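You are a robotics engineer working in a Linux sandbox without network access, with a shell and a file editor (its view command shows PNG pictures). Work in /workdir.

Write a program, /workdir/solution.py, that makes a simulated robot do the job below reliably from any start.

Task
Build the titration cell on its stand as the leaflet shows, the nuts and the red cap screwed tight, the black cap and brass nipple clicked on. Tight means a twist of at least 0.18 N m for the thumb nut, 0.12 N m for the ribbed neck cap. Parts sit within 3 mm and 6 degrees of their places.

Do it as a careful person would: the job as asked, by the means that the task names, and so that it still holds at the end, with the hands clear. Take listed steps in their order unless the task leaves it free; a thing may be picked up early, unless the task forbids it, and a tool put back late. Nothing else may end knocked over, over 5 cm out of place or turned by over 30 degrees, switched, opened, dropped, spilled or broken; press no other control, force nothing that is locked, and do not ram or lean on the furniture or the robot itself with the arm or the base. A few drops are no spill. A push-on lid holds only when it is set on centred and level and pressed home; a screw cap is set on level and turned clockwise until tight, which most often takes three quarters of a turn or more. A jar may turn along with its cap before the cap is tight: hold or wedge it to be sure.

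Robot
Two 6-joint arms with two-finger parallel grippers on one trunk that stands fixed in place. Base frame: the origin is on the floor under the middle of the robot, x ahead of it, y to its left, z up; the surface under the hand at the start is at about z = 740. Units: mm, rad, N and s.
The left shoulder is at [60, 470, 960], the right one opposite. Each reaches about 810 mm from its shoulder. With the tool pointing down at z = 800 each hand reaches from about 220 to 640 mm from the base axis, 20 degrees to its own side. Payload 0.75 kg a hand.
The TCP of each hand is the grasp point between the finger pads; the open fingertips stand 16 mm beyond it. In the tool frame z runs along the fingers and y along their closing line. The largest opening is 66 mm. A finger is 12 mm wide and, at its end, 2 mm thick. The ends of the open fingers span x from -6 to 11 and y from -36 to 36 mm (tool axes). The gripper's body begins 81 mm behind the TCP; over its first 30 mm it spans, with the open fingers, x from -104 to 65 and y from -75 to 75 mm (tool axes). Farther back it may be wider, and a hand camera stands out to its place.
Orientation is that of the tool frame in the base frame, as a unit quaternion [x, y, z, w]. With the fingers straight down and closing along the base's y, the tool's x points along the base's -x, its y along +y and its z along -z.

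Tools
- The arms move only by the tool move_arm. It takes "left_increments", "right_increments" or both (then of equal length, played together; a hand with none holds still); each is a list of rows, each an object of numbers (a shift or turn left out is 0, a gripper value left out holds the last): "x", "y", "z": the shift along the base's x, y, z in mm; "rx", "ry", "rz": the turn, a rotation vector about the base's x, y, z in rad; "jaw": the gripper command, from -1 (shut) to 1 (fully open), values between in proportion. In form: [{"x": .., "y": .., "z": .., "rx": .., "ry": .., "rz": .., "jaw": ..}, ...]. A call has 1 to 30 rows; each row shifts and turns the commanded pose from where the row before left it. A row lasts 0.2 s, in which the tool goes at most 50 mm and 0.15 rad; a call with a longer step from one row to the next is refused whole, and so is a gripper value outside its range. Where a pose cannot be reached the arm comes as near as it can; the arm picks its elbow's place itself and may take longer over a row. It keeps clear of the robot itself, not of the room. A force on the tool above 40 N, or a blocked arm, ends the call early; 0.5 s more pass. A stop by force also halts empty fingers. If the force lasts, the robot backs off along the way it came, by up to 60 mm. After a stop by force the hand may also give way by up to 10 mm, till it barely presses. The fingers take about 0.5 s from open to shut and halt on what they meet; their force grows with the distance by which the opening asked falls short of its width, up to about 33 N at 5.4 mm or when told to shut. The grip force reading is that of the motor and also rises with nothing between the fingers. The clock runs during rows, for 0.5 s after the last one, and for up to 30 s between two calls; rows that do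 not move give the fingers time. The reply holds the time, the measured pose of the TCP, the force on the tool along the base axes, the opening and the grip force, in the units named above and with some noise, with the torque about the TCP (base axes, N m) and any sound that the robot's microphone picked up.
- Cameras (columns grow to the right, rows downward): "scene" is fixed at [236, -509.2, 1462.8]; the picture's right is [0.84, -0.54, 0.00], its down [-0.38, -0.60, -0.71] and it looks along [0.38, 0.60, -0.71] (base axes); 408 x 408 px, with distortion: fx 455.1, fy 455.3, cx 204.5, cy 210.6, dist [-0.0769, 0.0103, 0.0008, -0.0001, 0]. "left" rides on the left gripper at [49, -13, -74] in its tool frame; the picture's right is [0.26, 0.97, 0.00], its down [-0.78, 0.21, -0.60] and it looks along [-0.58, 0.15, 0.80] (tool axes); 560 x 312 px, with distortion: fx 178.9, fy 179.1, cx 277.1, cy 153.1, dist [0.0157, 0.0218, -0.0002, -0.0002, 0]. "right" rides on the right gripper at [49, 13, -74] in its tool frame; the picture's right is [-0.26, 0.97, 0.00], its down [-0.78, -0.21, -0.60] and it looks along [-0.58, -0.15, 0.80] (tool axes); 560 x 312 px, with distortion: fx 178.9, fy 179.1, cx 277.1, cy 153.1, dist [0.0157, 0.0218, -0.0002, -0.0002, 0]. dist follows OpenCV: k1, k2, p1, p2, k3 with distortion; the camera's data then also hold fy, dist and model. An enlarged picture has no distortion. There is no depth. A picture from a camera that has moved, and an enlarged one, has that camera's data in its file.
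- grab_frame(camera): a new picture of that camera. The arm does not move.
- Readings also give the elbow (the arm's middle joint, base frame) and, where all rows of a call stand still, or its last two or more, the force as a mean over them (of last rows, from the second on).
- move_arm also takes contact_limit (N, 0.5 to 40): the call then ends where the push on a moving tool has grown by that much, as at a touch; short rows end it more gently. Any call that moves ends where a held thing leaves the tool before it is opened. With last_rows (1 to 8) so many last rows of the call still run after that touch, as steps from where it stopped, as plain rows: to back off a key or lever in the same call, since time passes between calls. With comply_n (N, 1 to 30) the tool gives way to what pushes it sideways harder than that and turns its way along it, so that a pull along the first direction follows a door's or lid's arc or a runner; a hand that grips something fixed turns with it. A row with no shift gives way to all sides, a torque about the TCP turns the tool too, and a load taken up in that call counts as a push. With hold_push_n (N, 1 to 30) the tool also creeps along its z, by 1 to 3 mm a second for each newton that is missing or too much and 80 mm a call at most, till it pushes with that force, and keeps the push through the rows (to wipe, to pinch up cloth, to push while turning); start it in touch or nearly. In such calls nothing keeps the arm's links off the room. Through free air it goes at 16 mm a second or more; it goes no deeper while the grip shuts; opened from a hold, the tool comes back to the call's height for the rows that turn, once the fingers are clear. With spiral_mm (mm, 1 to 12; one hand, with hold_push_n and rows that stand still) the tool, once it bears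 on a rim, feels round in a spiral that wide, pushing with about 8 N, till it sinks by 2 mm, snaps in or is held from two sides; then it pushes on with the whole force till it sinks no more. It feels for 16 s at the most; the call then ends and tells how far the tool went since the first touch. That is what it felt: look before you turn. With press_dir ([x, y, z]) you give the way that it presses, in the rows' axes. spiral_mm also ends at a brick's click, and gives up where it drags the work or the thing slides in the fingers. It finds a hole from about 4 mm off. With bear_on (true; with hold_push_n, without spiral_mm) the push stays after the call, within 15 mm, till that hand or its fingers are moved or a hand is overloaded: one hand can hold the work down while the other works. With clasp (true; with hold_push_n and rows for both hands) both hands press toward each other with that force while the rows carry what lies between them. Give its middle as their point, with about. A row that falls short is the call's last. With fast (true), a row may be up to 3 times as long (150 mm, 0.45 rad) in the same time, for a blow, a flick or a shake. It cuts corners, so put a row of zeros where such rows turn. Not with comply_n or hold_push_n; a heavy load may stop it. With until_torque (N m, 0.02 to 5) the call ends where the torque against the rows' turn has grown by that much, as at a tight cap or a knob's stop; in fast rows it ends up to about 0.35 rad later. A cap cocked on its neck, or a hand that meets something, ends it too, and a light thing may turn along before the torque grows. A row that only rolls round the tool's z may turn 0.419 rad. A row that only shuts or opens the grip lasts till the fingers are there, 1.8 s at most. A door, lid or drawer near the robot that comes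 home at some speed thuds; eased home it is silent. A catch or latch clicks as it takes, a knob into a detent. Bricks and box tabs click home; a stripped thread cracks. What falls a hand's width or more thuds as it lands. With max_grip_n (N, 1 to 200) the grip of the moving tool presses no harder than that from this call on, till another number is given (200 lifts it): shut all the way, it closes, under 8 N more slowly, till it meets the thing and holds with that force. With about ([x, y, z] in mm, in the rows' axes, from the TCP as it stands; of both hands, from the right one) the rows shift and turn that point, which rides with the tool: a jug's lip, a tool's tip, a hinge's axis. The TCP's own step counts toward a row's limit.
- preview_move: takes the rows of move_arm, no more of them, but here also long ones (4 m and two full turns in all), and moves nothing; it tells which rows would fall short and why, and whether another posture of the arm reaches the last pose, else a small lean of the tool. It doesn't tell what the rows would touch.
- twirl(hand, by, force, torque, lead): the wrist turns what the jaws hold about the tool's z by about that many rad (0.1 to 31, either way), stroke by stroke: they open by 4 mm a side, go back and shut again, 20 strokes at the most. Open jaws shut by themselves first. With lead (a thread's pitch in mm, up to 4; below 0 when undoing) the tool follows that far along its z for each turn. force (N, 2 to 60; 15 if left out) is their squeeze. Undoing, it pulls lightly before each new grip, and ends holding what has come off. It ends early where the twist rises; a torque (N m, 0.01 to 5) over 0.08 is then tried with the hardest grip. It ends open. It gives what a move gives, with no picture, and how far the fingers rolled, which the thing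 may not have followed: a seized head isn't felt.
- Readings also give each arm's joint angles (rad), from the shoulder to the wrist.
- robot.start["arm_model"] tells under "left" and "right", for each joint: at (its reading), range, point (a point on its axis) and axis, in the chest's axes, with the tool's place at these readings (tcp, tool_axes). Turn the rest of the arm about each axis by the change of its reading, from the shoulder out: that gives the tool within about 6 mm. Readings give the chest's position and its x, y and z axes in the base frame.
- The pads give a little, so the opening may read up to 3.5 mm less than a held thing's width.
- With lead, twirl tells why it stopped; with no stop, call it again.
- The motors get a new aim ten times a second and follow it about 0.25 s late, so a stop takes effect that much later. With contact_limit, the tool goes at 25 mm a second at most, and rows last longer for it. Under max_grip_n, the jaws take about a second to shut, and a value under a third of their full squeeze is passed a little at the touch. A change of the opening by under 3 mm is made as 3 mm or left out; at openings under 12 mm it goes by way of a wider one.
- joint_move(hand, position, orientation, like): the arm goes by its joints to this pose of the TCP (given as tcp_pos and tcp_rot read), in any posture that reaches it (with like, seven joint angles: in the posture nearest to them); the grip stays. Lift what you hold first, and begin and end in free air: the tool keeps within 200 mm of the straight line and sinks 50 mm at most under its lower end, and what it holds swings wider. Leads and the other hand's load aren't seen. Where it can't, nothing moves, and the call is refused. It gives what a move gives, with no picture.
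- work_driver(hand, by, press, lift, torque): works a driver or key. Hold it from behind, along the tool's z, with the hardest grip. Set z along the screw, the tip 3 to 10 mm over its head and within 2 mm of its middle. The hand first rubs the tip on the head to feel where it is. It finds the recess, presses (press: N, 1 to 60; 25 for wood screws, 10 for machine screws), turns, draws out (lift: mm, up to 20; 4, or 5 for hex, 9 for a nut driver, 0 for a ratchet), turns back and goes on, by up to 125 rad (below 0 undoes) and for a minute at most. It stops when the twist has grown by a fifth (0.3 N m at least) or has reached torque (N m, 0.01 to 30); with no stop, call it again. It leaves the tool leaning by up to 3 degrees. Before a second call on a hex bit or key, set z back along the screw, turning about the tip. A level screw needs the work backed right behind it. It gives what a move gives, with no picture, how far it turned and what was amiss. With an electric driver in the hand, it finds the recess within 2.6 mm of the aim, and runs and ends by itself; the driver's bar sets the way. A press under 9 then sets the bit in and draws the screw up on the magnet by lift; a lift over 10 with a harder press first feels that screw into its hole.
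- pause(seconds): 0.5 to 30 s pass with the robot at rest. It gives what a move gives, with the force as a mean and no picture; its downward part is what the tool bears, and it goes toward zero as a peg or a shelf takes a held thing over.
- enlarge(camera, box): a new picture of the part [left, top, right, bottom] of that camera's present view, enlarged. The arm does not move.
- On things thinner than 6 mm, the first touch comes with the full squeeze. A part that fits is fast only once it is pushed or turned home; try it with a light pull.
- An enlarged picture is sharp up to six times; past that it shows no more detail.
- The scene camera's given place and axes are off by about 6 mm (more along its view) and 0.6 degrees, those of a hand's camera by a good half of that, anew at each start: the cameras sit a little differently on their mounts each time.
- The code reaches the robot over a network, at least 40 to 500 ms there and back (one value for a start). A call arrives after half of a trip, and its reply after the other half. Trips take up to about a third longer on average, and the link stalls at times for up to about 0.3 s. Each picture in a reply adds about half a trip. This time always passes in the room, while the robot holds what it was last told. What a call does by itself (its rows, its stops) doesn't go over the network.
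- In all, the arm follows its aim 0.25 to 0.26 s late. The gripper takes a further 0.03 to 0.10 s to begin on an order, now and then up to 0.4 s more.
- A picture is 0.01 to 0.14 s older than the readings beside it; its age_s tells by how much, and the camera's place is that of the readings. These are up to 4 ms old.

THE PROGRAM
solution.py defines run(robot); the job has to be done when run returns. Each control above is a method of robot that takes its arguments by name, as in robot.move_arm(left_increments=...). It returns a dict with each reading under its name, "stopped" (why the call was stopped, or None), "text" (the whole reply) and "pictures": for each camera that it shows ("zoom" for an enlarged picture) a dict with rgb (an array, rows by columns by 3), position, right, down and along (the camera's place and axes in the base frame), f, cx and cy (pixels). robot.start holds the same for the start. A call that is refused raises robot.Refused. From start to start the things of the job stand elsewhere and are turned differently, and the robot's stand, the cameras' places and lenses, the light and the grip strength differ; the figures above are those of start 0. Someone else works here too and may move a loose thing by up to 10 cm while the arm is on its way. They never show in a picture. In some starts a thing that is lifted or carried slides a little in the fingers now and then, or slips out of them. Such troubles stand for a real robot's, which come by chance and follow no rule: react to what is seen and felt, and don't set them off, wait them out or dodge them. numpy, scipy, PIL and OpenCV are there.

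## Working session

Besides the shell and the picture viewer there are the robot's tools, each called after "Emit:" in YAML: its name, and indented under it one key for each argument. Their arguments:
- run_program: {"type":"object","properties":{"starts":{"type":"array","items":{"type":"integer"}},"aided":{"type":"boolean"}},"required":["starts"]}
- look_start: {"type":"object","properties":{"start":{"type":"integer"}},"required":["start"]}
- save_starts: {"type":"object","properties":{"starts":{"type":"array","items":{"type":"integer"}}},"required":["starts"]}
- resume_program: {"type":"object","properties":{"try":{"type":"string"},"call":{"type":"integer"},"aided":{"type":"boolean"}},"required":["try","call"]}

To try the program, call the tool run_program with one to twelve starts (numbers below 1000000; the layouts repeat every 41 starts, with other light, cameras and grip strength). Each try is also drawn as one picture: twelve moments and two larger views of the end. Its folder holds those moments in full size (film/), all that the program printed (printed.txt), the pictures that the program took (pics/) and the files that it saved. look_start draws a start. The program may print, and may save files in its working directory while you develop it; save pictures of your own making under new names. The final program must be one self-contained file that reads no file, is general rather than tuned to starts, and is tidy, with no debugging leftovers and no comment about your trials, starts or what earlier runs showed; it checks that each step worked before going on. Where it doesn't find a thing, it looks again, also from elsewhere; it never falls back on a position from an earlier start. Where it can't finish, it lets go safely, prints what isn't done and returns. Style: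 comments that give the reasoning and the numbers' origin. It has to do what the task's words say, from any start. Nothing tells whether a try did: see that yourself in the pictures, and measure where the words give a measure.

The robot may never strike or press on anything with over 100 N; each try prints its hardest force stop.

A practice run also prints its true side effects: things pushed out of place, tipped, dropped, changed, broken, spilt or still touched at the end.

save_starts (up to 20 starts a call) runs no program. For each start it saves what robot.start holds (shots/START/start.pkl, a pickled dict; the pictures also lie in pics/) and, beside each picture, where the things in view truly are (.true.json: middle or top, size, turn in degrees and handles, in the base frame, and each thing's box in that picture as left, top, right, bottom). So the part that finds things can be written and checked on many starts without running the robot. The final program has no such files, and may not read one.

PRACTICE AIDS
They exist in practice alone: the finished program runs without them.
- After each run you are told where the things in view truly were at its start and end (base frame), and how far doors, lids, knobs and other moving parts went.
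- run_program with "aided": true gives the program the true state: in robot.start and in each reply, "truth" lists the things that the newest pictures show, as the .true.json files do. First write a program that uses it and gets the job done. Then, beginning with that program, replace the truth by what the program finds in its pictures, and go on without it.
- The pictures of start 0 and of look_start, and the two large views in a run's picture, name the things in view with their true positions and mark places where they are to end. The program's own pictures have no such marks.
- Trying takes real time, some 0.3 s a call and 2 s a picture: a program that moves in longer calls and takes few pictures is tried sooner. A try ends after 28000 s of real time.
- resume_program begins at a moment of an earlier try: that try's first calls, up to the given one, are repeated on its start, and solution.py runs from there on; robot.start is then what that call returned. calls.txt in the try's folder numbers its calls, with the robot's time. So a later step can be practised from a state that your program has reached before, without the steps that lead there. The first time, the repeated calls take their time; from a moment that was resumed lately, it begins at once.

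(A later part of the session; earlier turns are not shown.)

```bash
cd /workdir; cat src/50_vision.py src/60_bench.py
```

```text
# ----------------------------------------------------------------------------
# Seeing: the outlines of known solids are laid on the edges of a picture.
# ----------------------------------------------------------------------------

# An edge counts by half where the colour changes by this much to a pixel,
# which is about three times the cameras' grain after smoothing.
EDGE = 4.0
# A hand's camera aims along this line above its picture's middle, clear of the fingers.
SIGHT = unit([0, -0.45, 1])
# The corners of the part of the bench that the hands can work on.
BENCH = (230, -330), (790, 560)


class Camera(Frame):
    def __init__(self, robot, belief, name, arms, arm=None):
        picture = robot.start["pictures"][name]
        p, R = self.given(picture)
        # The spreads are the task's figures for how the mounts differ.
        spread = [6, 6, 8, 0.01, 0.01, 0.01]
        if arm:
            p0, R0, _, _ = arm.chain(arm.q)
            p, R, spread = (p - p0) @ R0, R0.T @ R, [3, 3, 3, 0.006, 0.006, 0.006]
        super().__init__(belief, arm, p, R, spread)
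        self.robot, self.name, self.arms, self.mount = robot, name, arms, (p, R)
        self.lens = picture["f"], np.array([picture["cx"], picture["cy"]]), picture["dist"][:2]
        self.size = np.array(picture["rgb"].shape[1::-1])

    @staticmethod
    def given(picture):
        axes = np.array([picture["right"], picture["down"], picture["along"]]).T
        return np.array(picture["position"], float), Rotation.from_matrix(axes).as_matrix()

    def pixels(self, P, pose=None):
        """Where points lie in the whole, distorted picture."""
        (p, R), (f, centre, (k1, k2)) = pose or self.pose(), self.lens
        X = (P - p) @ R
        x = np.clip(X[..., :2] / np.maximum(X[..., 2:], 1), -3, 3)
        rr = np.minimum((x * x).sum(-1, keepdims=True), 3)
        return f * x * (1 + k1 * rr + k2 * rr * rr) + centre

    def shoot(self, P=None, margin=0.0):
        """A view enlarged round the points and a margin (mm), or else the whole."""
        low, high = np.zeros(2), self.size.astype(float)
        if P is not None:
            u = np.clip(self.pixels(P), 0, self.size)
            extra = margin * self.lens[0] / norm(P.mean(0) - self.pose()[0])
            # Beyond six times a picture shows no more.
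            half = self.size * np.clip(((np.ptp(u, axis=0) + 2 * extra) / self.size).max(), 1 / 6, 1) / 2
            middle = np.clip((u.min(0) + u.max(0)) / 2, half, self.size - half)
            low, high = np.maximum(middle - half, 0), np.minimum(middle + half, self.size)
        picture = self.robot.enlarge(camera=self.name, box=[*low.tolist(), *high.tolist()])["pictures"]["zoom"]
        if self.parent:
            # The arm may have crept since it was read; the picture tells by how much.
            p, R = self.given(picture)
            R = R @ self.mount[1].T
            self.parent.q = self.parent.sharpened(self.parent.q, p - R @ self.mount[0], R)
        return View(self, picture)


class View:
    """An undistorted picture."""

    def __init__(self, camera, picture):
        self.camera, self.f = camera, picture["f"]
        self.centre = np.array([picture["cx"], picture["cy"]])
        self.image = cv2.GaussianBlur(picture["rgb"].astype(np.float32), (0, 0), 0.8)
        self.size = np.array(self.image.shape[1::-1])
        self.hands = [body for arm in camera.arms for body in arm.bodies()[:2 if arm is camera.parent else None]]
        self.maps = None
        self.refresh()

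    def refresh(self):
        self.eye, self.axes = self.camera.pose()

    def project(self, P):
        X = (P - self.eye) @ self.axes
        return self.f * X[..., :2] / np.maximum(X[..., 2:], 1e-3) + self.centre

    def hit(self, u, z):
        """Where the sight lines through pixels come down to the height z."""
        rays = (u - self.centre) / self.f @ self.axes.T[:2] + self.axes[:, 2]
        return self.eye + rays * ((z - self.eye[2]) / np.minimum(rays[..., 2], -0.1))[..., None]

    def scale(self):
        """Pixels to a mm on the bench."""
        return self.f / norm(self.hit(self.size / 2, TABLE) - self.eye)

    def inside(self, u, margin=3):
        return ((u > margin) & (u < self.size - 1 - margin)).all(-1)

    def across(self, P, T):
        """The direction, in the picture, across edges with these tangents."""
        return unit(self.project(P + 0.05 * T) - self.project(P))[..., ::-1] * [1, -1]

    def rates(self, P, n, about):
        """How a shift, and a turn round `about`, move the points along n (px)."""
        X = (P - self.eye) @ self.axes
        g = (np.c_[n, -(n * X[:, :2]).sum(1) / X[:, 2]] * self.f / X[:, 2:]) @ self.axes.T
        return np.c_[g, np.cross(P - about, g)]

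    def outline(self, body, blockers, margin=3):
        """Those edge points of a body that the camera can see, 6 px apart."""
        P, T, N = body.edges(self.eye, max(6 * norm(body.middle - self.eye) / self.f, 0.8))
        seen = np.flatnonzero(self.inside(self.project(P), margin))
        # Tested a hair off the surface, and toward the eye where one solid meets another.
        test = P + 0.05 * N + 0.8 * unit(self.eye - P)
        for blocker in [body] + blockers:
            seen = seen[~blocker.hides(self.eye, test[seen])]
        return P[seen], T[seen]

    def peaks(self, u, n, reach):
        """Offsets and strengths (0 to 1) of the edges crossed by short lines along n."""
        s = np.arange(-reach - 2, reach + 3, dtype=np.float32)
        profile = 0
        for k in (-2.5, 0, 2.5):
            at = ((u + k * n[:, ::-1] * [1, -1])[:, None] + s[:, None] * n[:, None]).astype(np.float32)
            profile = profile + cv2.remap(self.image, at[..., 0], at[..., 1], cv2.INTER_LINEAR,
                                          borderMode=cv2.BORDER_REPLICATE)
        slope = norm(profile[:, 2:] - profile[:, :-2]) / 6
        a, b, c = slope[:, :-2], slope[:, 1:-1], slope[:, 2:]
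        top = (b >= a) & (b > c) & (b > 0.3 * EDGE)
        offsets = s[2:-2] + np.where(top, 0.5 * (a - c) / np.minimum(a - 2 * b + c, -1e-6), 0)
        return offsets, np.where(top, b * b / (b * b + EDGE ** 2), 0)

    def edge_maps(self):
        """At half size, for each of 12 directions: how much an edge stands out there."""
        if self.maps is None:
            small = cv2.resize(self.image, None, fx=0.5, fy=0.5, interpolation=cv2.INTER_AREA)
            gx, gy = (cv2.Sobel(small, cv2.CV_32F, *d) / 16 for d in ((1, 0), (0, 1)))
            xx, xy, yy = (gx * gx).sum(2), (gx * gy).sum(2), (gy * gy).sum(2)
            total, maps = xx + yy + 1e-6, []
            for angle in np.arange(12) * np.pi / 6:
                along = np.clip(((xx - yy) * np.cos(angle) + 2 * xy * np.sin(angle)) / total, 0, 1)
                m = (along ** 3 * total / (total + EDGE ** 2)).astype(np.float32)
                m = cv2.GaussianBlur(cv2.dilate(m, np.ones((2, 2))), (0, 0), 1.0)
                maps.append(m - 0.7 * cv2.blur(m, (15, 15)))
            self.maps = np.array(maps)
        return self.maps

    def tints(self):
        """Red and blue against green, and brightness (of less weight: it goes with
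        the light), as logarithms of their ratios to the bench top. That takes out
        the camera's cast; the top is the pale thing that fills most of a view."""
        ratios = np.log((self.image + 10) / (np.percentile(self.image, 70, (0, 1)) + 10))
        return ratios @ np.array([[1, -1, 0], [0, -1, 1], [0.133, 0.133, 0.133]], np.float32).T

    def blobs(self, colour, radius, blockers, shelves):
        """Patches about so wide that have this colour or, with no colour given, any edges:
        their strength, their pixel and the height of the top that they lie on. That is the
        bench's or a shelf's (a body and a block of it); other blockers are left out."""
        if colour is None:
            mask = self.edge_maps().max(0).clip(0)
        else:
            mask = (norm(self.tints()[::2, ::2] - colour) < 0.45 * norm(colour)).astype(np.float32)
        v, u = 2 * np.mgrid[0:mask.shape[0]:2, 0:mask.shape[1]:2]
        pixels, floor = np.c_[u.ravel(), v.ravel()], np.full(u.size, TABLE)
        for body, block in shelves:
            top = body.p[2] + block.middle[2] + block.half[2]
            floor[(block.distance(body.local(self.hit(pixels, top))) < 1) & (floor < top)] = top
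        P = self.hit(pixels, floor + 1.5)
        taken = ((P[:, :2] < BENCH[0]) | (P[:, :2] > BENCH[1])).any(1)
        for blocker in blockers:
            taken |= blocker.hides(self.eye, P)
        floor, square = floor.reshape(u.shape), np.ones((3, 3))
        taken = cv2.dilate(taken.reshape(u.shape).astype(np.uint8), square) | (
            cv2.morphologyEx(floor, cv2.MORPH_GRADIENT, square) > 1)
        mask = mask * (1 - cv2.resize(taken, mask.shape[::-1]))
        size = radius * self.scale() / 2
        inner, outer = (cv2.GaussianBlur(mask, (0, 0), k * size, borderType=cv2.BORDER_CONSTANT) for k in (0.7, 1.6))
        strength = inner - outer
        tops = np.argwhere((strength == cv2.dilate(strength, np.ones((7, 7)))) & (strength > 0.015))
        return [(strength[y, x], 2.0 * np.array([x, y]), floor[y // 2, x // 2]) for y, x in tops]

    def shifts(self, P, T, reach, count):
        """The best few shifts (px) of an outline, each with its score."""
        maps, half, skip = self.edge_maps(), int(reach / 2) + 1, max(1, len(P) // 250)
        P, T = P[::skip], T[::skip]
        directions = np.round(bearing(self.across(P, T).T) / np.pi * 12).astype(int) % 12
        score = np.zeros((2 * half + 1, 2 * half + 1), np.float32)
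        for (x, y), d in zip(np.round((self.project(P) - 0.5) / 2).astype(int) - half, directions):
            x0, y0 = max(x, 0), max(y, 0)
            part = maps[d, y0:max(y + 2 * half + 1, 0), x0:max(x + 2 * half + 1, 0)]
            score[y0 - y:y0 - y + part.shape[0], x0 - x:x0 - x + part.shape[1]] += part
        best = []
        for _ in range(count):
            y, x = np.unravel_index(score.argmax(), score.shape)
            best.append((score[y, x] / len(P), 2.0 * np.array([x - half, y - half])))
            score[max(y - 3, 0):y + 4, max(x - 3, 0):x + 4] = -np.inf
        return best


class Fit:
    """Moves things, as far as what is known allows, onto the edges of one view."""

    def __init__(self, view, things, blockers):
        self.view, self.things, self.blockers = view, things, blockers
        self.bodies = [thing.body() for thing in things]
        self.A = np.vstack([thing.jacobian(body.middle) - view.camera.jacobian(body.middle)
                            for thing, body in zip(things, self.bodies)])
        # The models are a little off too: by 0.06 mm, and 0.2 % in size, hence in depth.
        self.prior = self.A @ things[0].belief.cov @ self.A.T
        for i, body in enumerate(self.bodies):
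            ray = 0.002 * (body.middle - view.eye)
            self.prior[6 * i:6 * i + 6, 6 * i:6 * i + 6] += (
                np.diag([0.06] * 3 + [0.1 / body.size] * 3) ** 2 + np.pad(np.outer(ray, ray), (0, 3)))
        self.twist, self.information, self.support, self.count = None, None, None, None

    def outlines(self, twist, margin=3):
        bodies = [b.moved(x, b.middle) for b, x in zip(self.bodies, twist.reshape(-1, 6))]
        return [self.view.outline(b, [o for o in bodies if o is not b] + self.blockers, margin)
                for b in bodies]

    def starts(self, count):
        """First guesses: where a search finds the first thing and those that go with it."""
        view, middle, size = self.view, self.bodies[0].middle, len(self.prior)
        together = [i for i, thing in enumerate(self.things) if thing.rides_on(self.things[0])]
        outlines = self.outlines(np.zeros(size), -100)
        P, T = (np.vstack(a) for a in zip(*[outlines[i] for i in together]))
        if len(P) < 8:
            return [np.zeros(size)]
        # What is uncertain splits into shifts of the outline, which are searched
        # all at once, and changes of its shape, which are tried one by one.
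        G = np.pad(view.rates(np.array([P.mean(0)] * 2), np.eye(2), middle), ((0, 0), (0, size - 6)))
        spread = G @ self.prior @ G.T
        gain = np.linalg.solve(spread, G @ self.prior).T
        reach = 3 * np.sqrt(np.linalg.eigvalsh(spread)[1])
        values, vectors = np.linalg.eigh(self.prior - gain @ G @ self.prior)
        root = vectors * np.sqrt(np.maximum(values, 0))
        _, change, modes = np.linalg.svd(view.rates(P, view.across(P, T), middle) @ root[:6] / len(P) ** 0.5, False)
        levels = [np.linspace(-1, 1, 2 * n + 1) * 2.4 * n / (n + 0.5) for n in np.minimum(
            (change[:3] / 2.2).astype(int), (5, 2, 1))]
        found = []
        for level in itertools.product(*levels):
            twist = root @ modes[:3].T @ level
            if norm(level) < 2.7:
                outlines = self.outlines(twist, -reach / 2)
                P, T = (np.vstack(a) for a in zip(*[outlines[i] for i in together]))
                for score, shift in view.shifts(P, T, reach + 2, count) if len(P) > 7 else ():
                    found.append((score, twist + gain @ shift))
        found.sort(key=lambda f: -f[0])
        return [twist for _, twist in found[:count]] or [np.zeros(size)]

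    def refine(self, twist, blurs):
        """Each point is drawn to the edges near it, `near` shrinking from round to round."""
        view, stiffness, size = self.view, np.linalg.inv(self.prior), len(self.prior)
        for blur in blurs:
            outlines = self.outlines(twist)
            owner = np.concatenate([np.full(len(P), i) for i, (P, _) in enumerate(outlines)])
            count = np.bincount(owner, minlength=len(outlines))
            if len(owner) < 8:
                return twist, np.zeros((size, size)), 0.0 * count, count
            P, T = (np.vstack(a) for a in zip(*outlines))
            n, J, step = view.across(P, T), np.zeros((len(P), size)), np.zeros(size)
            offsets, strengths = view.peaks(view.project(P), n, int(3 * blur) + 2)
            for i, body in enumerate(self.bodies):
                mine = owner == i
                J[mine, 6 * i:6 * i + 6] = view.rates(P[mine], n[mine], body.middle + twist[6 * i:6 * i + 3])
            for _ in range(6):
                pull = strengths * np.exp(-0.5 * ((offsets - (J @ step)[:, None]) / blur) ** 2)
                total = pull.sum(1)
                weight = total / (total + 0.25)
                # Neighbouring points err together, so each counts for a quarter.
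                weighted = J.T * weight / (4 * blur ** 2)
                information = weighted @ J
                step = np.linalg.solve(information + stiffness,
                                       weighted @ ((pull * offsets).sum(1) / (total + 1e-9)) - stiffness @ twist)
            twist = twist + step
        return twist, information, np.bincount(owner, weight, len(count)) / np.maximum(count, 1), count

    def run(self, count=3):
        def merit(result):
            twist, _, support, points = result
            return support @ points / (points.sum() + 10) - 0.002 * twist @ np.linalg.solve(self.prior, twist)

        self.twist, self.information, self.support, self.count = max(
            (self.refine(twist, (5, 2.5, 1.4, 0.9)) for twist in self.starts(count)), key=merit)
        return self

    def accept(self):
        self.things[0].belief.update(self.A, self.prior, self.twist, self.information)


# ----------------------------------------------------------------------------
# The bench: what stands where, how a hand gets somewhere, where to look from.
# ----------------------------------------------------------------------------

# The play of a part in a pocket or a hole.
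SLOT_SPREAD = [0.6, 0.6, 0.2, 0.015, 0.015, 0]


def compose(a, b):
    return a[0] + a[1] @ b[0], a[1] @ b[1]


def inverse(a):
    return -a[0] @ a[1], a[1].T


def raised(pose, height):
    return pose[0] + height * EZ, pose[1]


class Seat:
    """Where a part belongs, on another or (with no base) on the bench, and how far
    above that it comes free. keyed: it may not be turned about the vertical.
    play: by how much the fingers open there."""

    def __init__(self, base, at, entry, R=np.eye(3), keyed=False, play=8.0):
        self.base, self.at, self.entry, self.R = base, np.array(at, float), entry, R
        self.keyed, self.play = keyed, play

    def pose(self, spin=0.0):
        p, R = self.base.pose() if self.base else (np.zeros(3), np.eye(3))
        return p + R @ self.at, rz(bearing(R[:, 0]) + spin) @ self.R


class Room:
    """What one hand, and what it carries, has to keep clear of."""
    # The robot keeps its arms apart by their readings, which may be this far off.
    ARMS_APART = 25

    def __init__(self, bench, arm, skip=(), also=(), alone=False):
        self.arm = arm
        things = [t for t in bench.things if t not in skip]
        self.standing = [t.body() for t in things if not t.rides_on(arm)]
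        self.other = [] if alone else arm.other.bodies() + list(also)
        self.cargo = [t.kind.skin @ t.R.T + t.p for t in things if t.parent is arm]

    def left(self, q, gap=None, far=25.0):
        """The clearance at these joint readings, if it is under `far`."""
        arm, aside = self.arm, EY * (self.arm.gap if gap is None else gap) / 2
        p, R = arm.pose(q)
        P = np.vstack([FINGER_SKIN + aside, FINGER_SKIN * [1, -1, 1] - aside, PALM_SKIN, *self.cargo]) @ R.T + p
        forearm = np.linspace(*arm.chain(arm.bent(q))[3][2:4], 8)
        far = min(far, P[:, 2].min() - TABLE, P[:, 0].min() - 150)
        for bodies, extra in ((self.standing, 0), (self.other, self.ARMS_APART)):
            for body in bodies:
                if norm(body.middle - p) < body.size + 280:
                    far = body.clearance(P, far + extra) - extra
                if body.corners[:, 2].max() > forearm[:, 2].min() - 100:
                    far = body.clearance(forearm, far + extra + LINK.radius) - extra - LINK.radius
        return far


class Bench:
    def __init__(self, robot):
        self.robot, self.belief = robot, Belief()
        self.named, self.things = {}, []      # all things, and those whose place is known
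        self.left, self.right = self.arms = [Arm(robot, self.belief, side) for side in ("left", "right")]
        self.left.other, self.right.other = self.right, self.left
        self.scene = Camera(robot, self.belief, "scene", self.arms)
        for arm in self.arms:
            arm.camera = Camera(robot, self.belief, arm.side, self.arms, arm)
            arm.anchor()

    def add(self, name, kind, home=None):
        """A thing in its pocket or hole, or else about the middle of the bench."""
        thing = self.named[name] = Thing(self.belief, name, kind, home)
        thing.put(*((home.base, home.at) if home else (None, (480, 50, TABLE))), np.eye(3), SLOT_SPREAD)
        return thing

    def family(self, thing):
        return [t for t in self.named.values() if t.rides_on(thing)]

    # --- moving ---

    def rest(self, arm):
        """High up at its own side, clear of the other arm's work."""
        return arm.solve(np.array([330, -arm.sign * 330, 1020.0]), tool(arm.sign * 0.5, 0.2))

    def shaft(self, arm, room, q):
        """Ways straight up from a posture, by rising height, that are no tighter than it."""
        ways, start, least = [[q]], arm.pose(q), min(room.left(q) - 2.5, 12)
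        for height in (30, 60, 100, 150, 210):
            last = arm.pose(ways[-1][-1])
            # Where the arm is too short to rise straight, the hand draws back as it rises.
            for back in (0, 20, 50):
                goal = last[0] + back * unit(arm.shoulder - last[0]) * [1, 1, 0]
                leg = arm.line(last, (np.r_[goal[:2], start[0][2] + height], start[1]), 12)
                if leg and min(room.left(s) for s in leg) > least:
                    ways.append(ways[-1] + leg)
                    break
            else:
                break
        return ways

    def go(self, arm, goal, jaw=None):
        """Up as far as need be, across with 18 mm to spare, and down to the goal."""
        if goal is None:
            raise Hitch("the %s hand cannot reach its goal" % arm.side)
        room, best = Room(self, arm), (2.0, None)
        gap = max(arm.gap, jaw or 0)

        def routes():
            yield [arm.q], [], [goal]
            ups, downs = self.shaft(arm, room, arm.q), self.shaft(arm, room, goal)
            pairs = sorted(itertools.product(ups, downs), key=lambda pair: len(pair[0]) + len(pair[1]))
            yield from ((up, [], down) for up, down in pairs[1:])
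            yield from ((up, [self.rest(arm)], down) for up, down in pairs)

        for up, via, down in routes():
            stops, spare = [up[-1], *via, down[-1]], 18.0
            across = [q for a, b in zip(stops, stops[1:]) for q in arm.joint_path(a, b, 25)]
            for q in [up[-1], *across[::-1]]:
                spare = room.left(q, gap, spare)
                if spare <= best[0]:
                    break
            else:
                best = spare, (up, across, down)
                if spare >= 18:
                    break
        if best[1] is None:
            raise Hitch("the %s arm has no free way" % arm.side)
        up, across, down = best[1]
        if len(up) > 1:
            arm.follow(up[1:], learn=0)
        arm.follow(arm.eased(across), jaw=jaw)
        if len(down) > 1:
            arm.follow(arm.eased(down[-2::-1]))

    def park(self, arm):
        if abs(arm.q - self.rest(arm)).max() > 0.1:
            self.go(arm, self.rest(arm))

    # --- looking ---

    def blockers(self, view, skip=()):
        return view.hands + [t.body() for t in self.things if t not in skip]

    def vantage(self, arm, target, bodies, radius, unlike=(), also=(), near=190):
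        """Goes where its camera sees most of the bodies within `radius` of the
        target, from a side unlike the given sight lines. False if nowhere."""
        room, camera, options = Room(self, arm, also=also), arm.camera, []
        jaw = None if arm.held else OPENING
        blockers = [b for b in room.standing + room.other[:5] if norm(b.middle - target) < b.size + 250]
        sight = camera.R @ SIGHT
        for swung, tilt, distance in itertools.product(
                (0, -0.35, 0.35, -0.7, 0.7), (0.2, 0.45, 0.7, 0.9, 1.1), (near, near + 45, near + 100)):
            R = tool(bearing(target - arm.shoulder) + swung, tilt)
            q = arm.solve(target - R @ (camera.p + sight * distance), R)
            if q is not None:
                novelty = min([norm(np.cross(R @ sight, unit(line))) for line in unlike] + [0.9])
                worth = novelty * np.sin(1.2 * tilt + 0.6) * (near / distance) ** 0.5 - 0.02 * arm.strain(q)
                options.append((worth - 0.03 * abs(q - arm.q).max(), q, target - R @ sight * distance))
        best, best_q = 0.0, None
        for worth, q, eye in sorted(options, key=lambda option: -option[0]):
            if worth > best and room.left(q, jaw) >= 22:
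                share = 1.0
                for body in bodies:
                    P, _, N = body.edges(eye, 2 + radius / 10)
                    P = (P + 0.05 * N + 0.8 * unit(eye - P))[norm(P - target) < radius]
                    P = P[~body.hides(eye, P)]
                    count = len(P)
                    for blocker in blockers:
                        P = P[~blocker.hides(eye, P)]
                    share *= (len(P) + 1) / (count + 1)
                if worth * share > best:
                    best, best_q = worth * share, q
        if best_q is not None:
            self.go(arm, best_q, jaw)
        return best_q is not None

    def fit(self, view, *things, judged=1, least=0.4):
        """Lays the things on the view. True, and learnt from, if the first so many
        show edges along at least this share of their outline."""
        view.refresh()
        fit = Fit(view, things, self.blockers(view, things)).run()
        count = fit.count[:judged]
        good = count.sum() >= 12 and fit.support[:judged] @ count > least * count.sum()
        if good:
            fit.accept()
        return good

    def try_out(self, view, thing, guesses, spread):
        """Fits a thing from the best of some guesses (parent, p, R). True if it is there."""
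        def merit(guess):
            thing.put(*guess, spread)
            fit = Fit(view, [thing], self.blockers(view, [thing])).run(2)
            return fit.support[0] * fit.count[0] / (fit.count[0] + 5)

        view.refresh()
        thing.put(*max(guesses, key=merit), spread)
        return self.fit(view, thing, least=0.48)
```

```bash
cd /workdir; cat src/70_find.py src/82_fasten.py
```

```text
# ----------------------------------------------------------------------------
# Finding things whose place is not known.
# ----------------------------------------------------------------------------

def lying_spread(kind, R):
    """How well the place of a thing is known that has been found or set down."""
    on_side = abs(R[2, 2]) < 0.7
    return [2.5, 2.5, 0.05 + 0.4 * on_side, 0.03 * on_side, 0.03 * on_side, 0.02 * kind.keyed + 0.1 * on_side]


class Finder(Bench):
    # A thing in full view shows edges along 0.5 (glass) to 0.75 of its outline;
    # laid on some other thing, the outline gets 0.4 at most.
    SURE, LIKELY, MAYBE = 0.6, 0.45, 0.3
    # Points whose views, about 200 by 350 mm each, cover the bench with overlap.
    GRID = [np.array([x, y, TABLE + 10]) for i, y in enumerate((400, 220, 40, -70, -220))
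            for x in (380, 520, 660)[::(-1) ** i]]

    def overlook(self, target, margin=105, arm=None, swung=0.0, tilt=0.15, roll=0.0, distance=330):
        """Views from high above, as steep as the arm's reach allows: one, or none."""
        arm = arm or (self.left if target[1] > 0 else self.right)
        camera = arm.camera
        self.park(arm.other)
        room = Room(self, arm)
        for tilt in np.arange(tilt, 1.0, 0.15):
            R = tool(bearing(target - arm.shoulder) + swung, tilt, roll)
            q = arm.solve(target - R @ (camera.p + camera.R @ SIGHT * distance), R)
            if arm.strain(q) < 4 and room.left(q, OPENING) >= 22:
                self.go(arm, q, OPENING)
                return [camera.shoot(target[None], margin)]
        return []

    def match(self, thing, family, view, pixel, floor, rests):
        """How well the thing, resting on the floor in one of these ways and with its
        patch near the pixel, can be made to fit: a share of its outline, and the pose."""
        kind, blockers, guesses = thing.kind, self.blockers(view, family), []
        patch, reach = kind.patch[:3], (6 + 0.5 * kind.patch[3]) * view.scale()
        for rest in rests:
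            # A turn by one step moves the outline by 7 px, the width of an edge in the maps.
            size = norm((kind.skin - patch) @ rest[:2].T).max() * view.scale()
            turns = int(2 * np.pi * size / 7) if kind.keyed or abs(rest[2, 2]) < 0.9 else 1
            height = floor - ((kind.skin - patch) @ rest[2]).min()
            for R in (rz(2 * np.pi * i / turns) @ rest for i in range(turns)):
                P, T = view.outline(Body(kind.solids, view.hit(pixel, height) - R @ patch, R), [], -reach)
                for score, shift in view.shifts(P, T, reach, 1) if len(P) > 7 else ():
                    guesses.append((score * len(P) ** 0.5, view.hit(pixel + shift, height) - R @ patch, R))
        best, tried = (0.0, None), []
        for _, p, R in sorted(guesses, key=lambda guess: -guess[0]):
            if len(tried) < 3 and all(abs(R - other).max() > 0.15 for other in tried):
                tried.append(R)
                thing.put(None, p, R, [4, 4, 1, 0.01, 0.01, 0.04])
                fit = Fit(view, family, blockers).run(1)
                whole = sum(len(view.outline(body, [], -np.inf)[0]) for body in fit.bodies)
                found = fit.bodies[0].moved(fit.twist[:6], fit.bodies[0].middle)
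                share = fit.support @ fit.count / (fit.count.sum() + 0.4 * (whole - fit.count.sum()))
                if share > best[0]:
                    best = share, (np.r_[found.p[:2], p[2]], turn(EZ * fit.twist[5]) @ R)
        return best

    def pick_out(self, thing, family, views, fallen):
        """The best match among the likeliest patches of some views."""
        kind, best = thing.kind, (0.0, None)
        shelves = [(t.body(), solid) for t in self.things for solid in t.kind.solids
                   if fallen and isinstance(solid, Block) and lean(t.pose()[1]) < 0.1]
        blobs = [(view, *blob) for view in views
                 for blob in view.blobs(kind.colour, kind.patch[3], self.blockers(view, family), shelves)]
        for view, strength, pixel, floor in sorted(blobs, key=lambda blob: -blob[1])[:10 if fallen else 6]:
            m = self.match(thing, family, view, pixel, floor, kind.rests() if fallen else [np.eye(3)])
            self.log("  blob", thing.name, strength, views.index(view), m[0], m[1] and m[1][0], m[1] and lean(m[1][1]) / DEG)
            best = max(best, m, key=lambda match: match[0])
            if best[0] > self.SURE:
                break
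        return best

    def find(self, thing, views=(), fallen=False):
        """Looks in the given views, then round its last place and on over the whole
        bench, and then all over again from other sides. What has fallen may lie on
        any of its sides, and on other things."""
        family, last = self.family(thing), np.r_[thing.pose()[0][:2], TABLE + 10]
        self.things = [t for t in self.things if t not in family]
        points = [last] + sorted(self.GRID, key=lambda point: norm(point - last))
        fresh = (self.overlook(point, 115, swung=swung, tilt=tilt)
                 for swung, tilt in ((0, 0.15), (0.6, 0.45), (-0.6, 0.45)) for point in points)
        for views in itertools.chain([views], fresh):
            share, pose = self.pick_out(thing, family, views, fallen)
            # A look from nearer tells a true match from a chance one.
            if self.MAYBE < share and (fallen or share < self.SURE):
                body = Body(thing.kind.solids, *pose)
                views = self.overlook(body.middle, body.size + 15, tilt=0.3, distance=200 + body.size)
                share, pose = self.pick_out(thing, family, views, fallen)
            self.log("find", thing.name, share, pose and pose[0])
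            if share > self.LIKELY:
                thing.put(None, *pose, lying_spread(thing.kind, pose[1]))
                self.things += family
                return
        raise Trouble("the %s is nowhere to be seen" % thing.name)

    def calibrate(self, stand):
        """Finds each arm's errors by looking at the stand from unlike postures."""
        stand.loosen([25, 25, 0, 0, 0, 0.06])
        for arm in self.arms:
            seen = 0
            # The first views are fitted far from the truth; they are taken again at the end.
            for tilt, swung, roll in ((0.1, 0, 0), (0.7, -0.4, 0.5), (0.6, 0.4, -0.6), (0.3, 0.3, 1.2),
                                      (0.4, -0.3, -1.2), (0.75, 0, 0), (0.1, 0, 0)):
                for view in self.overlook(stand.point(0, 0, 60), 95, arm, swung, tilt, roll, 290):
                    seen += self.fit(view, stand)
            if seen < 4:
                raise Trouble("the %s hand's camera does not make out the stand" % arm.side)

    def find_leaflet(self):
        """It leans by 30 degrees at the far end of the hands' reach, and only has to
        be kept clear of. Its panels look alike, so the fit is begun at several places."""
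        leaflet = self.add("leaflet", LEAFLET)
        guesses = [(None, (720, y, TABLE + 3), ry(30 * DEG)) for y in range(-40, 260, 35)]
        for tilt, arm in itertools.product((0.9, 0.7, 0.5), self.arms):
            for view in self.overlook(np.array([760, 130, 850.0]), 280, arm, tilt=tilt, distance=480):
                if self.try_out(view, leaflet, guesses, [15, 12, 2, 0.005, 0.01, 0.04]):
                    self.log("leaflet", leaflet.p)
                    self.things.append(leaflet)
                    return

    def survey(self):
        stand = self.add("stand", STAND)
        self.find(stand)
        # Its two long sides are alike but for the label, which faces the worker.
        if stand.R[0, 1] < 0:
            stand.R = stand.R @ rz(np.pi)
        self.calibrate(stand)
        self.find_leaflet()
        tray, rack = self.add("tray", TRAY), self.add("rack", RACK)
        for name, (kind, x, y) in POCKETS.items():
            self.add(name, kind, Seat(tray, (x, y, 4 - kind.foot), 6))
        for name, (kind, x) in HOLES.items():
            self.add(name, kind, Seat(rack, (x, 0, RACK.top), -kind.foot))
        views = [view for point in self.GRID for view in self.overlook(point)]
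        for thing in [tray, rack] + [self.add(name, kind) for name, kind in LOOSE.items()]:
            self.find(thing, views)


# ----------------------------------------------------------------------------
# Fastening: screwing tight and pressing home.
# ----------------------------------------------------------------------------

class Fitter(Hands):
    STROKE = 2.7      # the last joint turns to 3.05 rad either way

    def upright(self, arm, seat):
        """Readings for a hand that stands on the seat's axis, at the start of a
        stroke, with its tips 7.5 mm over the seat: clear of it, and on the
        part both before and after its way down the thread."""
        p = seat.pose()[0] + (7.5 + 16) * EZ
        q = arm.solve(p, tool(bearing(p - arm.shoulder), 0))
        return None if q is None else np.r_[q[:5], -arm.sign * self.STROKE]

    def twist(self, arm, torque):
        """Turns on in small steps. True once the mean of three readings, whose
        noise is 0.03 N m, shows the torque; False if the stroke runs out first."""
        def felt(by):
            return arm.roll(arm.sign * arm.aim[5] + by, 0.1)[arm.side + "_torque"][2]

        reading = felt(0)
        while not (reading > torque - 0.03 and np.mean([reading, felt(0), felt(0)]) >= torque):
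            self.log("   twist", reading, arm.force, arm.gap)
            if arm.sign * arm.aim[5] > self.STROKE + 0.15:
                return False
            reading = felt(0.05)
        self.log("   twist", reading, arm.force, arm.gap)
        return True

    def screw_on(self, thing, seat, torque):
        """Sets a part on the start of its thread and turns it until it is tight."""
        if not self.place(thing, seat, seat.entry - 2.5):
            return False
        arm = min(self.arms, key=lambda arm: arm.strain(self.upright(arm, seat)))
        if self.upright(arm, seat) is None:
            raise Trouble("no hand can stand over the " + thing.name)
        wide = thing.kind.grip.width + 9
        self.park(arm.other)
        self.go(arm, arm.solve(*raised(arm.pose(self.upright(arm, seat)), 36)), jaw=wide)
        thing.loosen([0.5, 0.5, 1, 0, 0, 0])
        self.see(arm.camera, thing, seat.base)
        goal = arm.pose(self.upright(arm, seat))
        self.steer(arm, raised(goal, 20), 6)
        self.reach(arm, goal, 1.5)
        arm.relax()
        # A nut takes about seven strokes and the cap three.
        for stroke in range(12):
            self.log("stroke", stroke, thing.p[2] - seat.at[2], arm.pose()[0] - goal[0], arm.force)
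            arm.jaw(0)
            if abs(arm.gap - thing.kind.grip.width) > 4.5:
                arm.jaw(wide)
                raise Hitch("the fingers missed it")
            # A stop comes 0.35 s late, so the last two turns go slowly: at 0.07 rad
            # to a row the cap, which firms by 1.5 N m per rad, gains 0.18 N m meanwhile.
            snug = arm.roll(self.STROKE, 0.4 if thing.p[2] - seat.at[2] > 2.5 else 0.07, until_torque=0.1)["stopped"]
            tight = snug and self.twist(arm, torque)
            self.log("  turned", arm.gap, arm.sign * arm.q[5], bool(snug), tight)
            arm.jaw(wide)
            arm.roll(-self.STROKE, 0.4)
            thing.loosen([0, 0, 1.5, 0, 0, 0])
            self.see(arm.camera, thing)
            if tight and thing.p[2] - seat.at[2] < 2.5:
                break
            if tight:
                # Stiff while still high, it sits cocked; a stroke backward lets it drop level.
                arm.roll(self.STROKE, 0.4)
                arm.jaw(0)
                arm.roll(-self.STROKE, 0.2)
                arm.jaw(wide)
        self.rise(arm, 35)
        thing.supports()[-1].loosen([2, 2, 0, 0, 0, 0.03])
        return tight and self.seated(thing, seat, [arm.camera], 2.5)

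    def press(self, thing, grip):
        """Presses on a part with shut fingertips, as pads that only hold it by its
        sides slide before it snaps. Returns the arm."""
        _, arm, hand = max(((ease - 8 * tilt, arm, hand) for arm in self.arms for tilt in self.TILTS[:4]
                            for ease, hand in self.grasps(arm, thing, grip, tilt, 35)), key=lambda way: way[0])
        self.park(arm.other)
        self.go(arm, arm.solve(*raised(compose(thing.pose(), hand), 30)), jaw=16)
        thing.loosen([0.5, 0.5, 0, 0, 0, 0])
        self.expect(arm.camera, thing)
        goal = compose(thing.pose(), hand)
        self.sink(arm, goal, (16, 10, 6, 2.5), 1.2)
        arm.jaw(0)
        self.steer(arm, goal, learn=0)
        # The task gives 6 to 30 N for a push fit; the robot stops at 40. The
        # joints' friction takes up to half of the force that is asked for.
        for force in range(2, 62, 4):
            if arm.snapped or arm.force[2] > 33 or arm.bear(arm.solve(*goal), force)["stopped"]:
                break
            self.log("   bear", force, arm.pose()[0] - goal[0], arm.force, arm.gap)
        arm.relax()
        arm.jaw(16)
        self.rise(arm, 30)
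        return arm

    def click_on(self, thing, seat, grip):
        """Sets a part on its pin and presses it until it is heard to snap. Its catch
        takes anywhere in the last 2 mm, so the height alone does not tell."""
        if not any(arm.snapped for arm in self.arms):
            if not self.place(thing, seat, 4.0, 3.0):
                return False
        if not any(arm.snapped for arm in self.arms):
            self.seated(thing, seat, [self.press(thing, grip).camera], 4.0)
        return any(arm.snapped for arm in self.arms)
```

```bash
cd /workdir; cat src/80_skills.py
```

```text
# ----------------------------------------------------------------------------
# Planning: which hand takes a part, how, and by way of which place.
# ----------------------------------------------------------------------------

def on_bench(kind, place, R, keyed=False):
    """Seats on the bench top, 2 mm high to leave room for the fingertips. A round
    thing on its side gets two, as a hand may have it by either half."""
    at = np.r_[place[:2] - R[:2] @ kind.skin.mean(0), TABLE + 2 - (kind.skin @ R[2]).min()]
    return [Seat(None, at, 4, R @ rz(half), keyed) for half in (0, np.pi)[:1 + (lean(R) > 0.3)]]


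def squared(kind, hand):
    """The same hold on a round thing, but with its y along the fingers' closing line."""
    return hand if kind.keyed else compose((np.zeros(3), rz(np.pi / 2 - bearing(hand[1][:, 1]))), hand)


# A way to bring a thing to a seat; `hand` is the hand's pose in the thing's axes. Its ease
# is 12 at best. At -20 the fingers, whose model is on the stout side, cut 1.5 mm into something.
Way = collections.namedtuple("Way", "ease arm hand seat")
NO_WAY = Way(-20.0, None, None, None)


class Planner(Finder):
    TILTS = np.array([0, 10, 20, 28, 35, 42, 50, 57]) * DEG
    SWINGS = np.array([0, 12, -12, 25, -25, 40, -40, 55, -55, 75, -75]) * DEG

    def ease(self, room, pose, gap, rise):
        """How good a place for the hand is: clearance up to 6 mm, less strain."""
        arm = room.arm
        low = arm.solve(*pose)
        strain = max(arm.strain(low), arm.strain(arm.solve(*raised(pose, rise))))
        if strain == np.inf:
            return -np.inf
        spare = room.left(low, gap, 6.0)
        return (spare if spare > 1 else 10 * spare - 9) - strain

    def grasps(self, arm, thing, grip, tilt, rise):
        """Ways to take a thing at this tilt, the easiest first: their ease, and the hand."""
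        room, pose = Room(self, arm, skip=[] if thing.kind.keyed else [thing], alone=True), thing.pose()
        ahead, axis, ways = bearing(thing.point(*grip.at, 0) - arm.shoulder), pose[1][:, 2], []
        turns = [(ahead + swung, tilt) for swung in self.SWINGS]
        if abs(axis[2]) < 0.7:
            turns = itertools.product((bearing(axis), bearing(-axis)), {tilt, -tilt})
        floor = pose[0][2] + (thing.kind.skin @ pose[1][2]).min()
        for azimuth, slant in turns:
            R = tool(azimuth, slant)
            for place in grip.places(pose[1].T @ R):
                # The fingertips stay 1.2 mm over what the thing rests on.
                p = thing.point(*place)
                p -= R[:, 2] * max(floor + 1.2 + 5 * np.sin(tilt) - (p + R @ [3.5, 0, 16])[2], 0) / np.cos(tilt)
                ways.append((self.ease(room, (p, R), grip.width + 10, rise) - 0.5 * abs(wrap(azimuth - ahead)),
                             compose(inverse(pose), (p, R))))
        return sorted(ways, key=lambda way: -way[0])

    def setting(self, arm, thing, seat, hand):
        """The ease of the best turn of a thing in its seat for a hand that holds it so, and that turn."""
        room, pose, hand = Room(self, arm, skip=[thing], alone=True), seat.pose(), squared(thing.kind, hand)
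        ahead = bearing(pose[0] - arm.shoulder) - bearing(pose[1] @ hand[1][:, 1]) + np.pi / 2
        swings = [wrap(-ahead)] if seat.keyed else self.SWINGS if seat.base else np.arange(-165, 170, 15) * DEG
        return max((self.ease(room, compose(seat.pose(ahead + swung), hand), thing.kind.grip.width + seat.play,
                              seat.entry + 25) - 0.5 * abs(swung), ahead + swung) for swung in swings)

    def plan(self, thing, seats):
        """The way that suits both the taking and the setting best."""
        kind, best = thing.kind, NO_WAY
        if thing.parent in self.arms:
            holds = [(6.0, thing.parent, inverse((thing.p, thing.R)))]
        else:
            # A wide thing, held off its middle, turns in a tilted grip more readily.
            holds = [(ease - (8 if kind.radius > 30 else 2) * tilt, arm, hand)
                     for arm, tilt in itertools.product(self.arms, self.TILTS) for ease, hand in
                     self.grasps(arm, thing, kind.grip, tilt, 30 - kind.foot)[:None if kind.keyed else 4]]
        for (ease, arm, hand), seat in itertools.product(sorted(holds, key=lambda hold: -hold[0]), seats):
            if ease + 6 > best.ease:
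                way = Way(ease + self.setting(arm, thing, seat, hand)[0], arm, hand, seat)
                best = max(best, way, key=lambda way: way.ease)
        return best

    def effort(self, p, tilt):
        """For each arm, the strain of a hand at this point."""
        return np.array([min(arm.strain(arm.solve(p, tool(bearing(p - arm.shoulder), tilt))), 100)
                         for arm in self.arms])

    def free_places(self, thing, ends, avoid=()):
        """Three places on the bench with some 45 mm of room round the thing, where an
        upright hand can take it from, or bring it to, each of the ends."""
        bodies = [t.body() for t in self.things if t is not thing] + list(avoid)
        efforts = [np.minimum(self.effort(end + 30 * EZ, 0.3), self.effort(end + 30 * EZ, 0.7) + 3) for end in ends]
        room, places = thing.body().size + 45, []

        def worth(p):
            here = self.effort(p + 20 * EZ, 0)
            return (min(body.clearance(p[None], room) for body in bodies)
                    - 2 * sum((here + effort).min() for effort in efforts) - 0.02 * norm(p - ends[0]))

        grid = [np.array([x, y, TABLE + 5]) for x in range(290, 600, 20) for y in range(-280, 480, 20)]
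        for p in sorted(grid, key=worth, reverse=True):
            if len(places) < 3 and all(norm(p - other) > 50 for other in places):
                places.append(p)
        return places

    def detour(self, thing, seats):
        """The best two ways, to a place on the bench and on from there to one of the seats."""
        kind, now, best = thing.kind, (thing.parent, thing.p, thing.R), (NO_WAY, NO_WAY)
        turns = [(rz(heading * DEG) @ rest, lean(rest) > 1) for rest in kind.rests() if lean(rest) < 2.2
                 for heading in range(0, 360, 30 if lean(rest) > 1 else 360)]
        for place in self.free_places(thing, [thing.pose()[0], seats[0].pose()[0]]):
            for R, keyed in turns:
                first = self.plan(thing, on_bench(kind, place, R, keyed))
                if first.arm:
                    # Supposing it lay there:
                    spin = self.setting(first.arm, thing, first.seat, first.hand)[1]
                    thing.parent, (thing.p, thing.R) = None, raised(first.seat.pose(spin), -2)
                    best = max(best, (first, self.plan(thing, seats)), key=lambda ways: sum(w.ease for w in ways))
                    thing.parent, thing.p, thing.R = now
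            if min(way.ease for way in best) > 0:
                break
        return best


# ----------------------------------------------------------------------------
# Handling: taking a part, and setting it into its seat.
# ----------------------------------------------------------------------------

class Hands(Planner):
    # How far a thing may have slid between the pads: along them, and turning about the closing line.
    SLIDE = np.array([2.5, 0.1, 3.5, 0.005, 0.03, 0.005])

    def steer(self, arm, goal, step=4.0, **options):
        """Straight to the goal. Returns by how much the hand has missed it."""
        path = arm.line(arm.pose(), goal, step)
        if path is None:
            raise Hitch("the %s hand cannot reach its goal" % arm.side)
        arm.follow(path, **options)
        return arm.pose()[0] - goal[0]

    def sink(self, arm, goal, heights, within):
        """Steps down through these heights over the goal. A joint that turns back
        crosses its friction and misses by some mm, so a hand that is not within
        so many mm sideways rises and comes down anew."""
        for _ in range(4):
            for height in heights:
                miss = self.steer(arm, raised(goal, height), 6)
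                self.log("   sink %.1f" % height, miss, arm.force)
            if norm(miss[:2]) < within:
                break
            within, heights = 1.2 * within, heights[-1] + np.array([14, 7, 3, 0])

    def reach(self, arm, goal, within):
        """Sinks onto the goal; the last 3 mm go by halves, as the joints move in jerks."""
        self.sink(arm, goal, (12, 7, 3), within)
        for share in (0.35, 0, 0, 0):
            high = arm.pose()[0][2] - goal[0][2]
            if high > 0.8:
                self.steer(arm, raised(goal, share * high))

    def rise(self, arm, height):
        self.steer(arm, raised(arm.pose(), height), 6, learn=0.3)

    def see(self, camera, thing, *others):
        return self.fit(camera.shoot(thing.body().corners, 10), thing, *others)

    def expect(self, camera, thing):
        if not self.see(camera, thing):
            raise Hitch("it is not where it was")

    def grasp(self, arm, thing, grip, hand):
        """Brings the fingers down round the thing and shuts them."""
        self.park(arm.other)
        rise = min(max(thing.kind.top - grip.band[0] + 25, 40), 60)
        while rise > 25 and arm.solve(*raised(compose(thing.pose(), hand), rise)) is None:
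            rise -= 8
        self.go(arm, arm.solve(*raised(compose(thing.pose(), hand), rise)), jaw=grip.width + 10)
        # A light tray or rack slides a little whenever a part is taken from it.
        root = thing.supports()[-1]
        root.loosen([2, 2, 0, 0, 0, 0.02 * root.kind.keyed])
        self.expect(arm.camera, thing)
        self.steer(arm, raised(compose(thing.pose(), hand), 20), 8)
        self.expect(arm.camera, thing)
        goal = compose(thing.pose(), hand)
        self.reach(arm, goal, 2.5)
        arm.jaw(0)
        self.log("grasped", thing.name, arm.gap, grip.width, arm.pose()[0] - goal[0], arm.force)
        if not max(grip.width - 4.5, 0.5) < arm.gap < grip.width + 3:
            arm.jaw(grip.width + 10)
            raise Hitch("the fingers missed it")
        arm.held = arm.gap

    def take(self, thing, way):
        """Lifts a thing clear of a pocket, a hole or its seat, and of low things near it."""
        arm, kind = way.arm, thing.kind
        if thing.parent is arm:
            return
        lift = max(28 - kind.foot * (lean(thing.pose()[1]) < 1), (way.seat.entry + 12) * (thing.parent is way.seat.base))
        self.grasp(arm, thing, kind.grip, way.hand)
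        thing.hand_to(arm, [1, 0.3, 1, 0.015, 0.03, 0.015])
        # The pads have drawn it to the middle between them, and square to them.
        local = np.r_[kind.grip.at, kind.grip.band[0] + 4]
        held, R = thing.p + thing.R @ local, swing(thing.R[:, 2], unit(thing.R[:, 2] * [1, 0, 1])) @ thing.R
        held[1] = np.sign(held[1]) * kind.grip.wall
        thing.p, thing.R = inverse(squared(kind, inverse((held - R @ local, R))))
        self.rise(arm, lift)
        self.log("lifted", arm.gap, arm.force)

    def refit(self, arm, thing):
        """Seeks a held thing that has turned between the pads. True if it is found."""
        pads = np.array([3.5, 0, 11])
        guesses = [(arm, pads + ry(a) @ (thing.p - pads), ry(a) @ thing.R) for a in np.arange(-90, 91, 10) * DEG]
        view = arm.camera.shoot(arm.point(*pads)[None], thing.body().size + 20)
        found = self.try_out(view, thing, guesses, [3.5, 0.3, 4.5, 0.01, 0.08, 0.01])
        if not found:
            thing.put(*guesses[len(guesses) // 2], self.SLIDE)
        return found

    def hand_for(self, thing, seat, spin, height):
        """The hand's pose that has the held thing so high over its seat."""
        return compose(raised(seat.pose(spin), height), inverse((thing.p, thing.R)))

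    def measure(self, arm, thing, seat, spread):
        """Fits the seat's parts and the held thing in both hands' cameras."""
        chain = seat.base.supports()
        chain[-1].loosen([0.4, 0.4, 0, 0, 0, 0.004])
        thing.loosen(spread)
        around = np.array([thing.point(0, 0, thing.kind.foot - 8), thing.point(0, 0, min(thing.kind.top, 20))])
        seat_seen = thing_seen = False
        for camera in (arm.other.camera, arm.camera):
            view = camera.shoot(around, thing.kind.radius + 20)
            placed = self.fit(view, *chain, judged=len(chain))
            seat_seen |= placed
            # Without the seat, an error of the other arm would be laid on the thing.
            thing_seen |= (placed or camera is arm.camera) and self.fit(view, thing)
        if not (seat_seen and thing_seen):
            raise Hitch("it has slid in the fingers" if seat_seen else "its seat is not where it was")

    def line_up(self, arm, thing, seat):
        """Holds the thing just over its seat, measured from two sides. Returns its turn."""
        spin = self.setting(arm, thing, seat, inverse((thing.p, thing.R)))[1]
        self.park(arm.other)
        self.go(arm, arm.solve(*self.hand_for(thing, seat, spin, seat.entry + 16)))
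        mouth = seat.pose()[0] + (seat.entry + thing.kind.foot + 8) * EZ
        seated = arm.bodies(arm.solve(*self.hand_for(thing, seat, spin, 0)))
        self.vantage(arm.other, mouth, [thing.body(), seat.base.body()], thing.kind.radius + 22,
                     [mouth - arm.camera.pose()[0]], seated)
        self.measure(arm, thing, seat, self.SLIDE)
        return spin

    def lower(self, arm, thing, seat, spin, aside, press):
        """Feels its way down. Returns how high over its seat the thing stays."""
        def goal(height):
            p, R = self.hand_for(thing, seat, spin, height)
            return p + aside, R

        self.sink(arm, goal(seat.entry), (10, 6.5, 3.5), 2.0)
        free, height = arm.force[2], seat.entry + 3.5
        above = thing.pose()[0][2] - seat.pose()[0][2]
        while True:
            careful = above > seat.entry - 6 or above < 7
            height = min(height, above) - 2.0 if careful else max(above - 16, 4)
            miss = self.steer(arm, goal(height), learn=0)
            above = thing.pose()[0][2] - seat.pose()[0][2]
            self.log("   lower %.1f %.1f" % (height, above), miss, arm.force)
            limit = 4.0 if above > seat.entry - 2.5 else press
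            if arm.force[2] - free > limit or height < above - 2 - limit or above < -4:
                return above

    def insert(self, arm, thing, seat, spin, press):
        """Lowers the thing into its seat; where it lands on the rim, it rises, is
        measured anew and is tried a little to another side."""
        for attempt in range(12):
            # Each try is a golden angle on, and farther out, as seeds lie in a sunflower.
            aside = rz(2.4 * attempt)[:, 0] * 0.5 * max(attempt - 1, 0) ** 0.5
            above = self.lower(arm, thing, seat, spin, aside, press)
            if above < seat.entry - 2.5:
                return above
            self.steer(arm, self.hand_for(thing, seat, spin, seat.entry + 13), learn=0.3)
            self.measure(arm, thing, seat, [0.5, 0.1, 1, 0.02, 0.03, 0.005])
        raise Hitch("it does not go into its place")

    def release(self, arm, thing, seat, spin, above=0.0):
        arm.jaw(thing.kind.grip.width + seat.play)
        thing.put(seat.base, seat.at + above * EZ, rz(spin) @ seat.R, [0.5, 0.5, 0.5, 0.01, 0.01, 0.01])
        self.rise(arm, min(thing.kind.top - thing.kind.grip.band[0] + 20, 40))

    def shift(self, thing, way):
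        """Brings a thing to a seat on the bench."""
        arm, seat = way.arm, way.seat
        self.take(thing, way)
        spin = self.setting(arm, thing, seat, inverse((thing.p, thing.R)))[1]
        self.go(arm, arm.solve(*self.hand_for(thing, seat, spin, 25)))
        thing.loosen(self.SLIDE)
        self.see(arm.camera, thing)
        self.lower(arm, thing, seat, spin, np.zeros(3), 3.0)
        self.release(arm, thing, seat, spin, -2)
        thing.put(None, thing.p, thing.R, lying_spread(thing.kind, thing.R))
        self.expect(arm.camera, thing)

    def put_down(self, thing, avoid=()):
        """Brings a thing to a free place on the bench. Where the hand cannot turn it
        to any side that it rests on, it is let go leaning on its foot."""
        places = self.free_places(thing, [thing.pose()[0]], avoid)
        for R in thing.kind.rests() + [ry(angle) for angle in (1.2, 0.8, 0.4, 0)]:
            way = self.plan(thing, [seat for place in places for seat in on_bench(thing.kind, place, R)])
            if way.arm:
                return self.shift(thing, way)
        raise Trouble("no hand can set the %s down" % thing.name)

    def fetch(self, thing, seats):
        """Takes a thing so that it can be set into one of the seats, if need be
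        after setting it down elsewhere or on another side. Returns the way."""
        for _ in range(4):
            way = self.plan(thing, seats)
            first, second = self.detour(thing, seats) if way.ease < -5 else (NO_WAY, NO_WAY)
            self.log("plan", thing.name, *[(round(w.ease), w.arm.side, round(lean(-w.hand[1]) / DEG)) for w in (way, first, second) if w.arm])
            if way.arm and min(first.ease, second.ease) < way.ease + 3:
                self.take(thing, way)
                return way
            if not first.arm:
                break
            self.shift(thing, first)
        raise Trouble("no hand can bring the %s to its place" % thing.name)

    def seated(self, thing, seat, cameras=(), within=1.5):
        """True if a thing sits level in its seat, no more than so many mm too high,
        as the cameras measure it or, with none given, as it was last seen."""
        if thing.parent is not seat.base:
            return False
        if cameras:
            thing.loosen([1, 1, 2, 0.04, 0.04, 0])
            if not sum(self.see(camera, thing, *seat.base.supports()[:2]) for camera in cameras):
                raise Hitch("it is not in its place")
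        off = thing.p - seat.at
        self.log("SEATED", thing.name, off, lean(thing.R) / DEG)
        if norm(off[:2]) > 2.5 or off[2] > within or lean(thing.R) > 5 * DEG:
            return False
        # It bears on its seat, unless a thread or a catch holds it up.
        thing.put(seat.base, thing.p - (within <= 1.5) * off[2] * EZ,
                  rz(bearing(thing.R[:, 0])), [0.3, 0.3, 0.15, 0.001, 0.001, 0.005 * thing.kind.keyed])
        return True

    def place(self, thing, seat, within=1.5, press=5.0):
        """Sets a thing into its seat, unless it is there. True if it then sits well."""
        if self.seated(thing, seat, (), within):
            return True
        arm = self.fetch(thing, [seat]).arm
        spin = self.line_up(arm, thing, seat)
        self.save(thing.name + " over")
        above = self.insert(arm, thing, seat, spin, press)
        self.release(arm, thing, seat, spin, np.clip(above, 0, within) if within > 1.5 else 0)
        return self.seated(thing, seat, [arm.other.camera, arm.camera], within)
```

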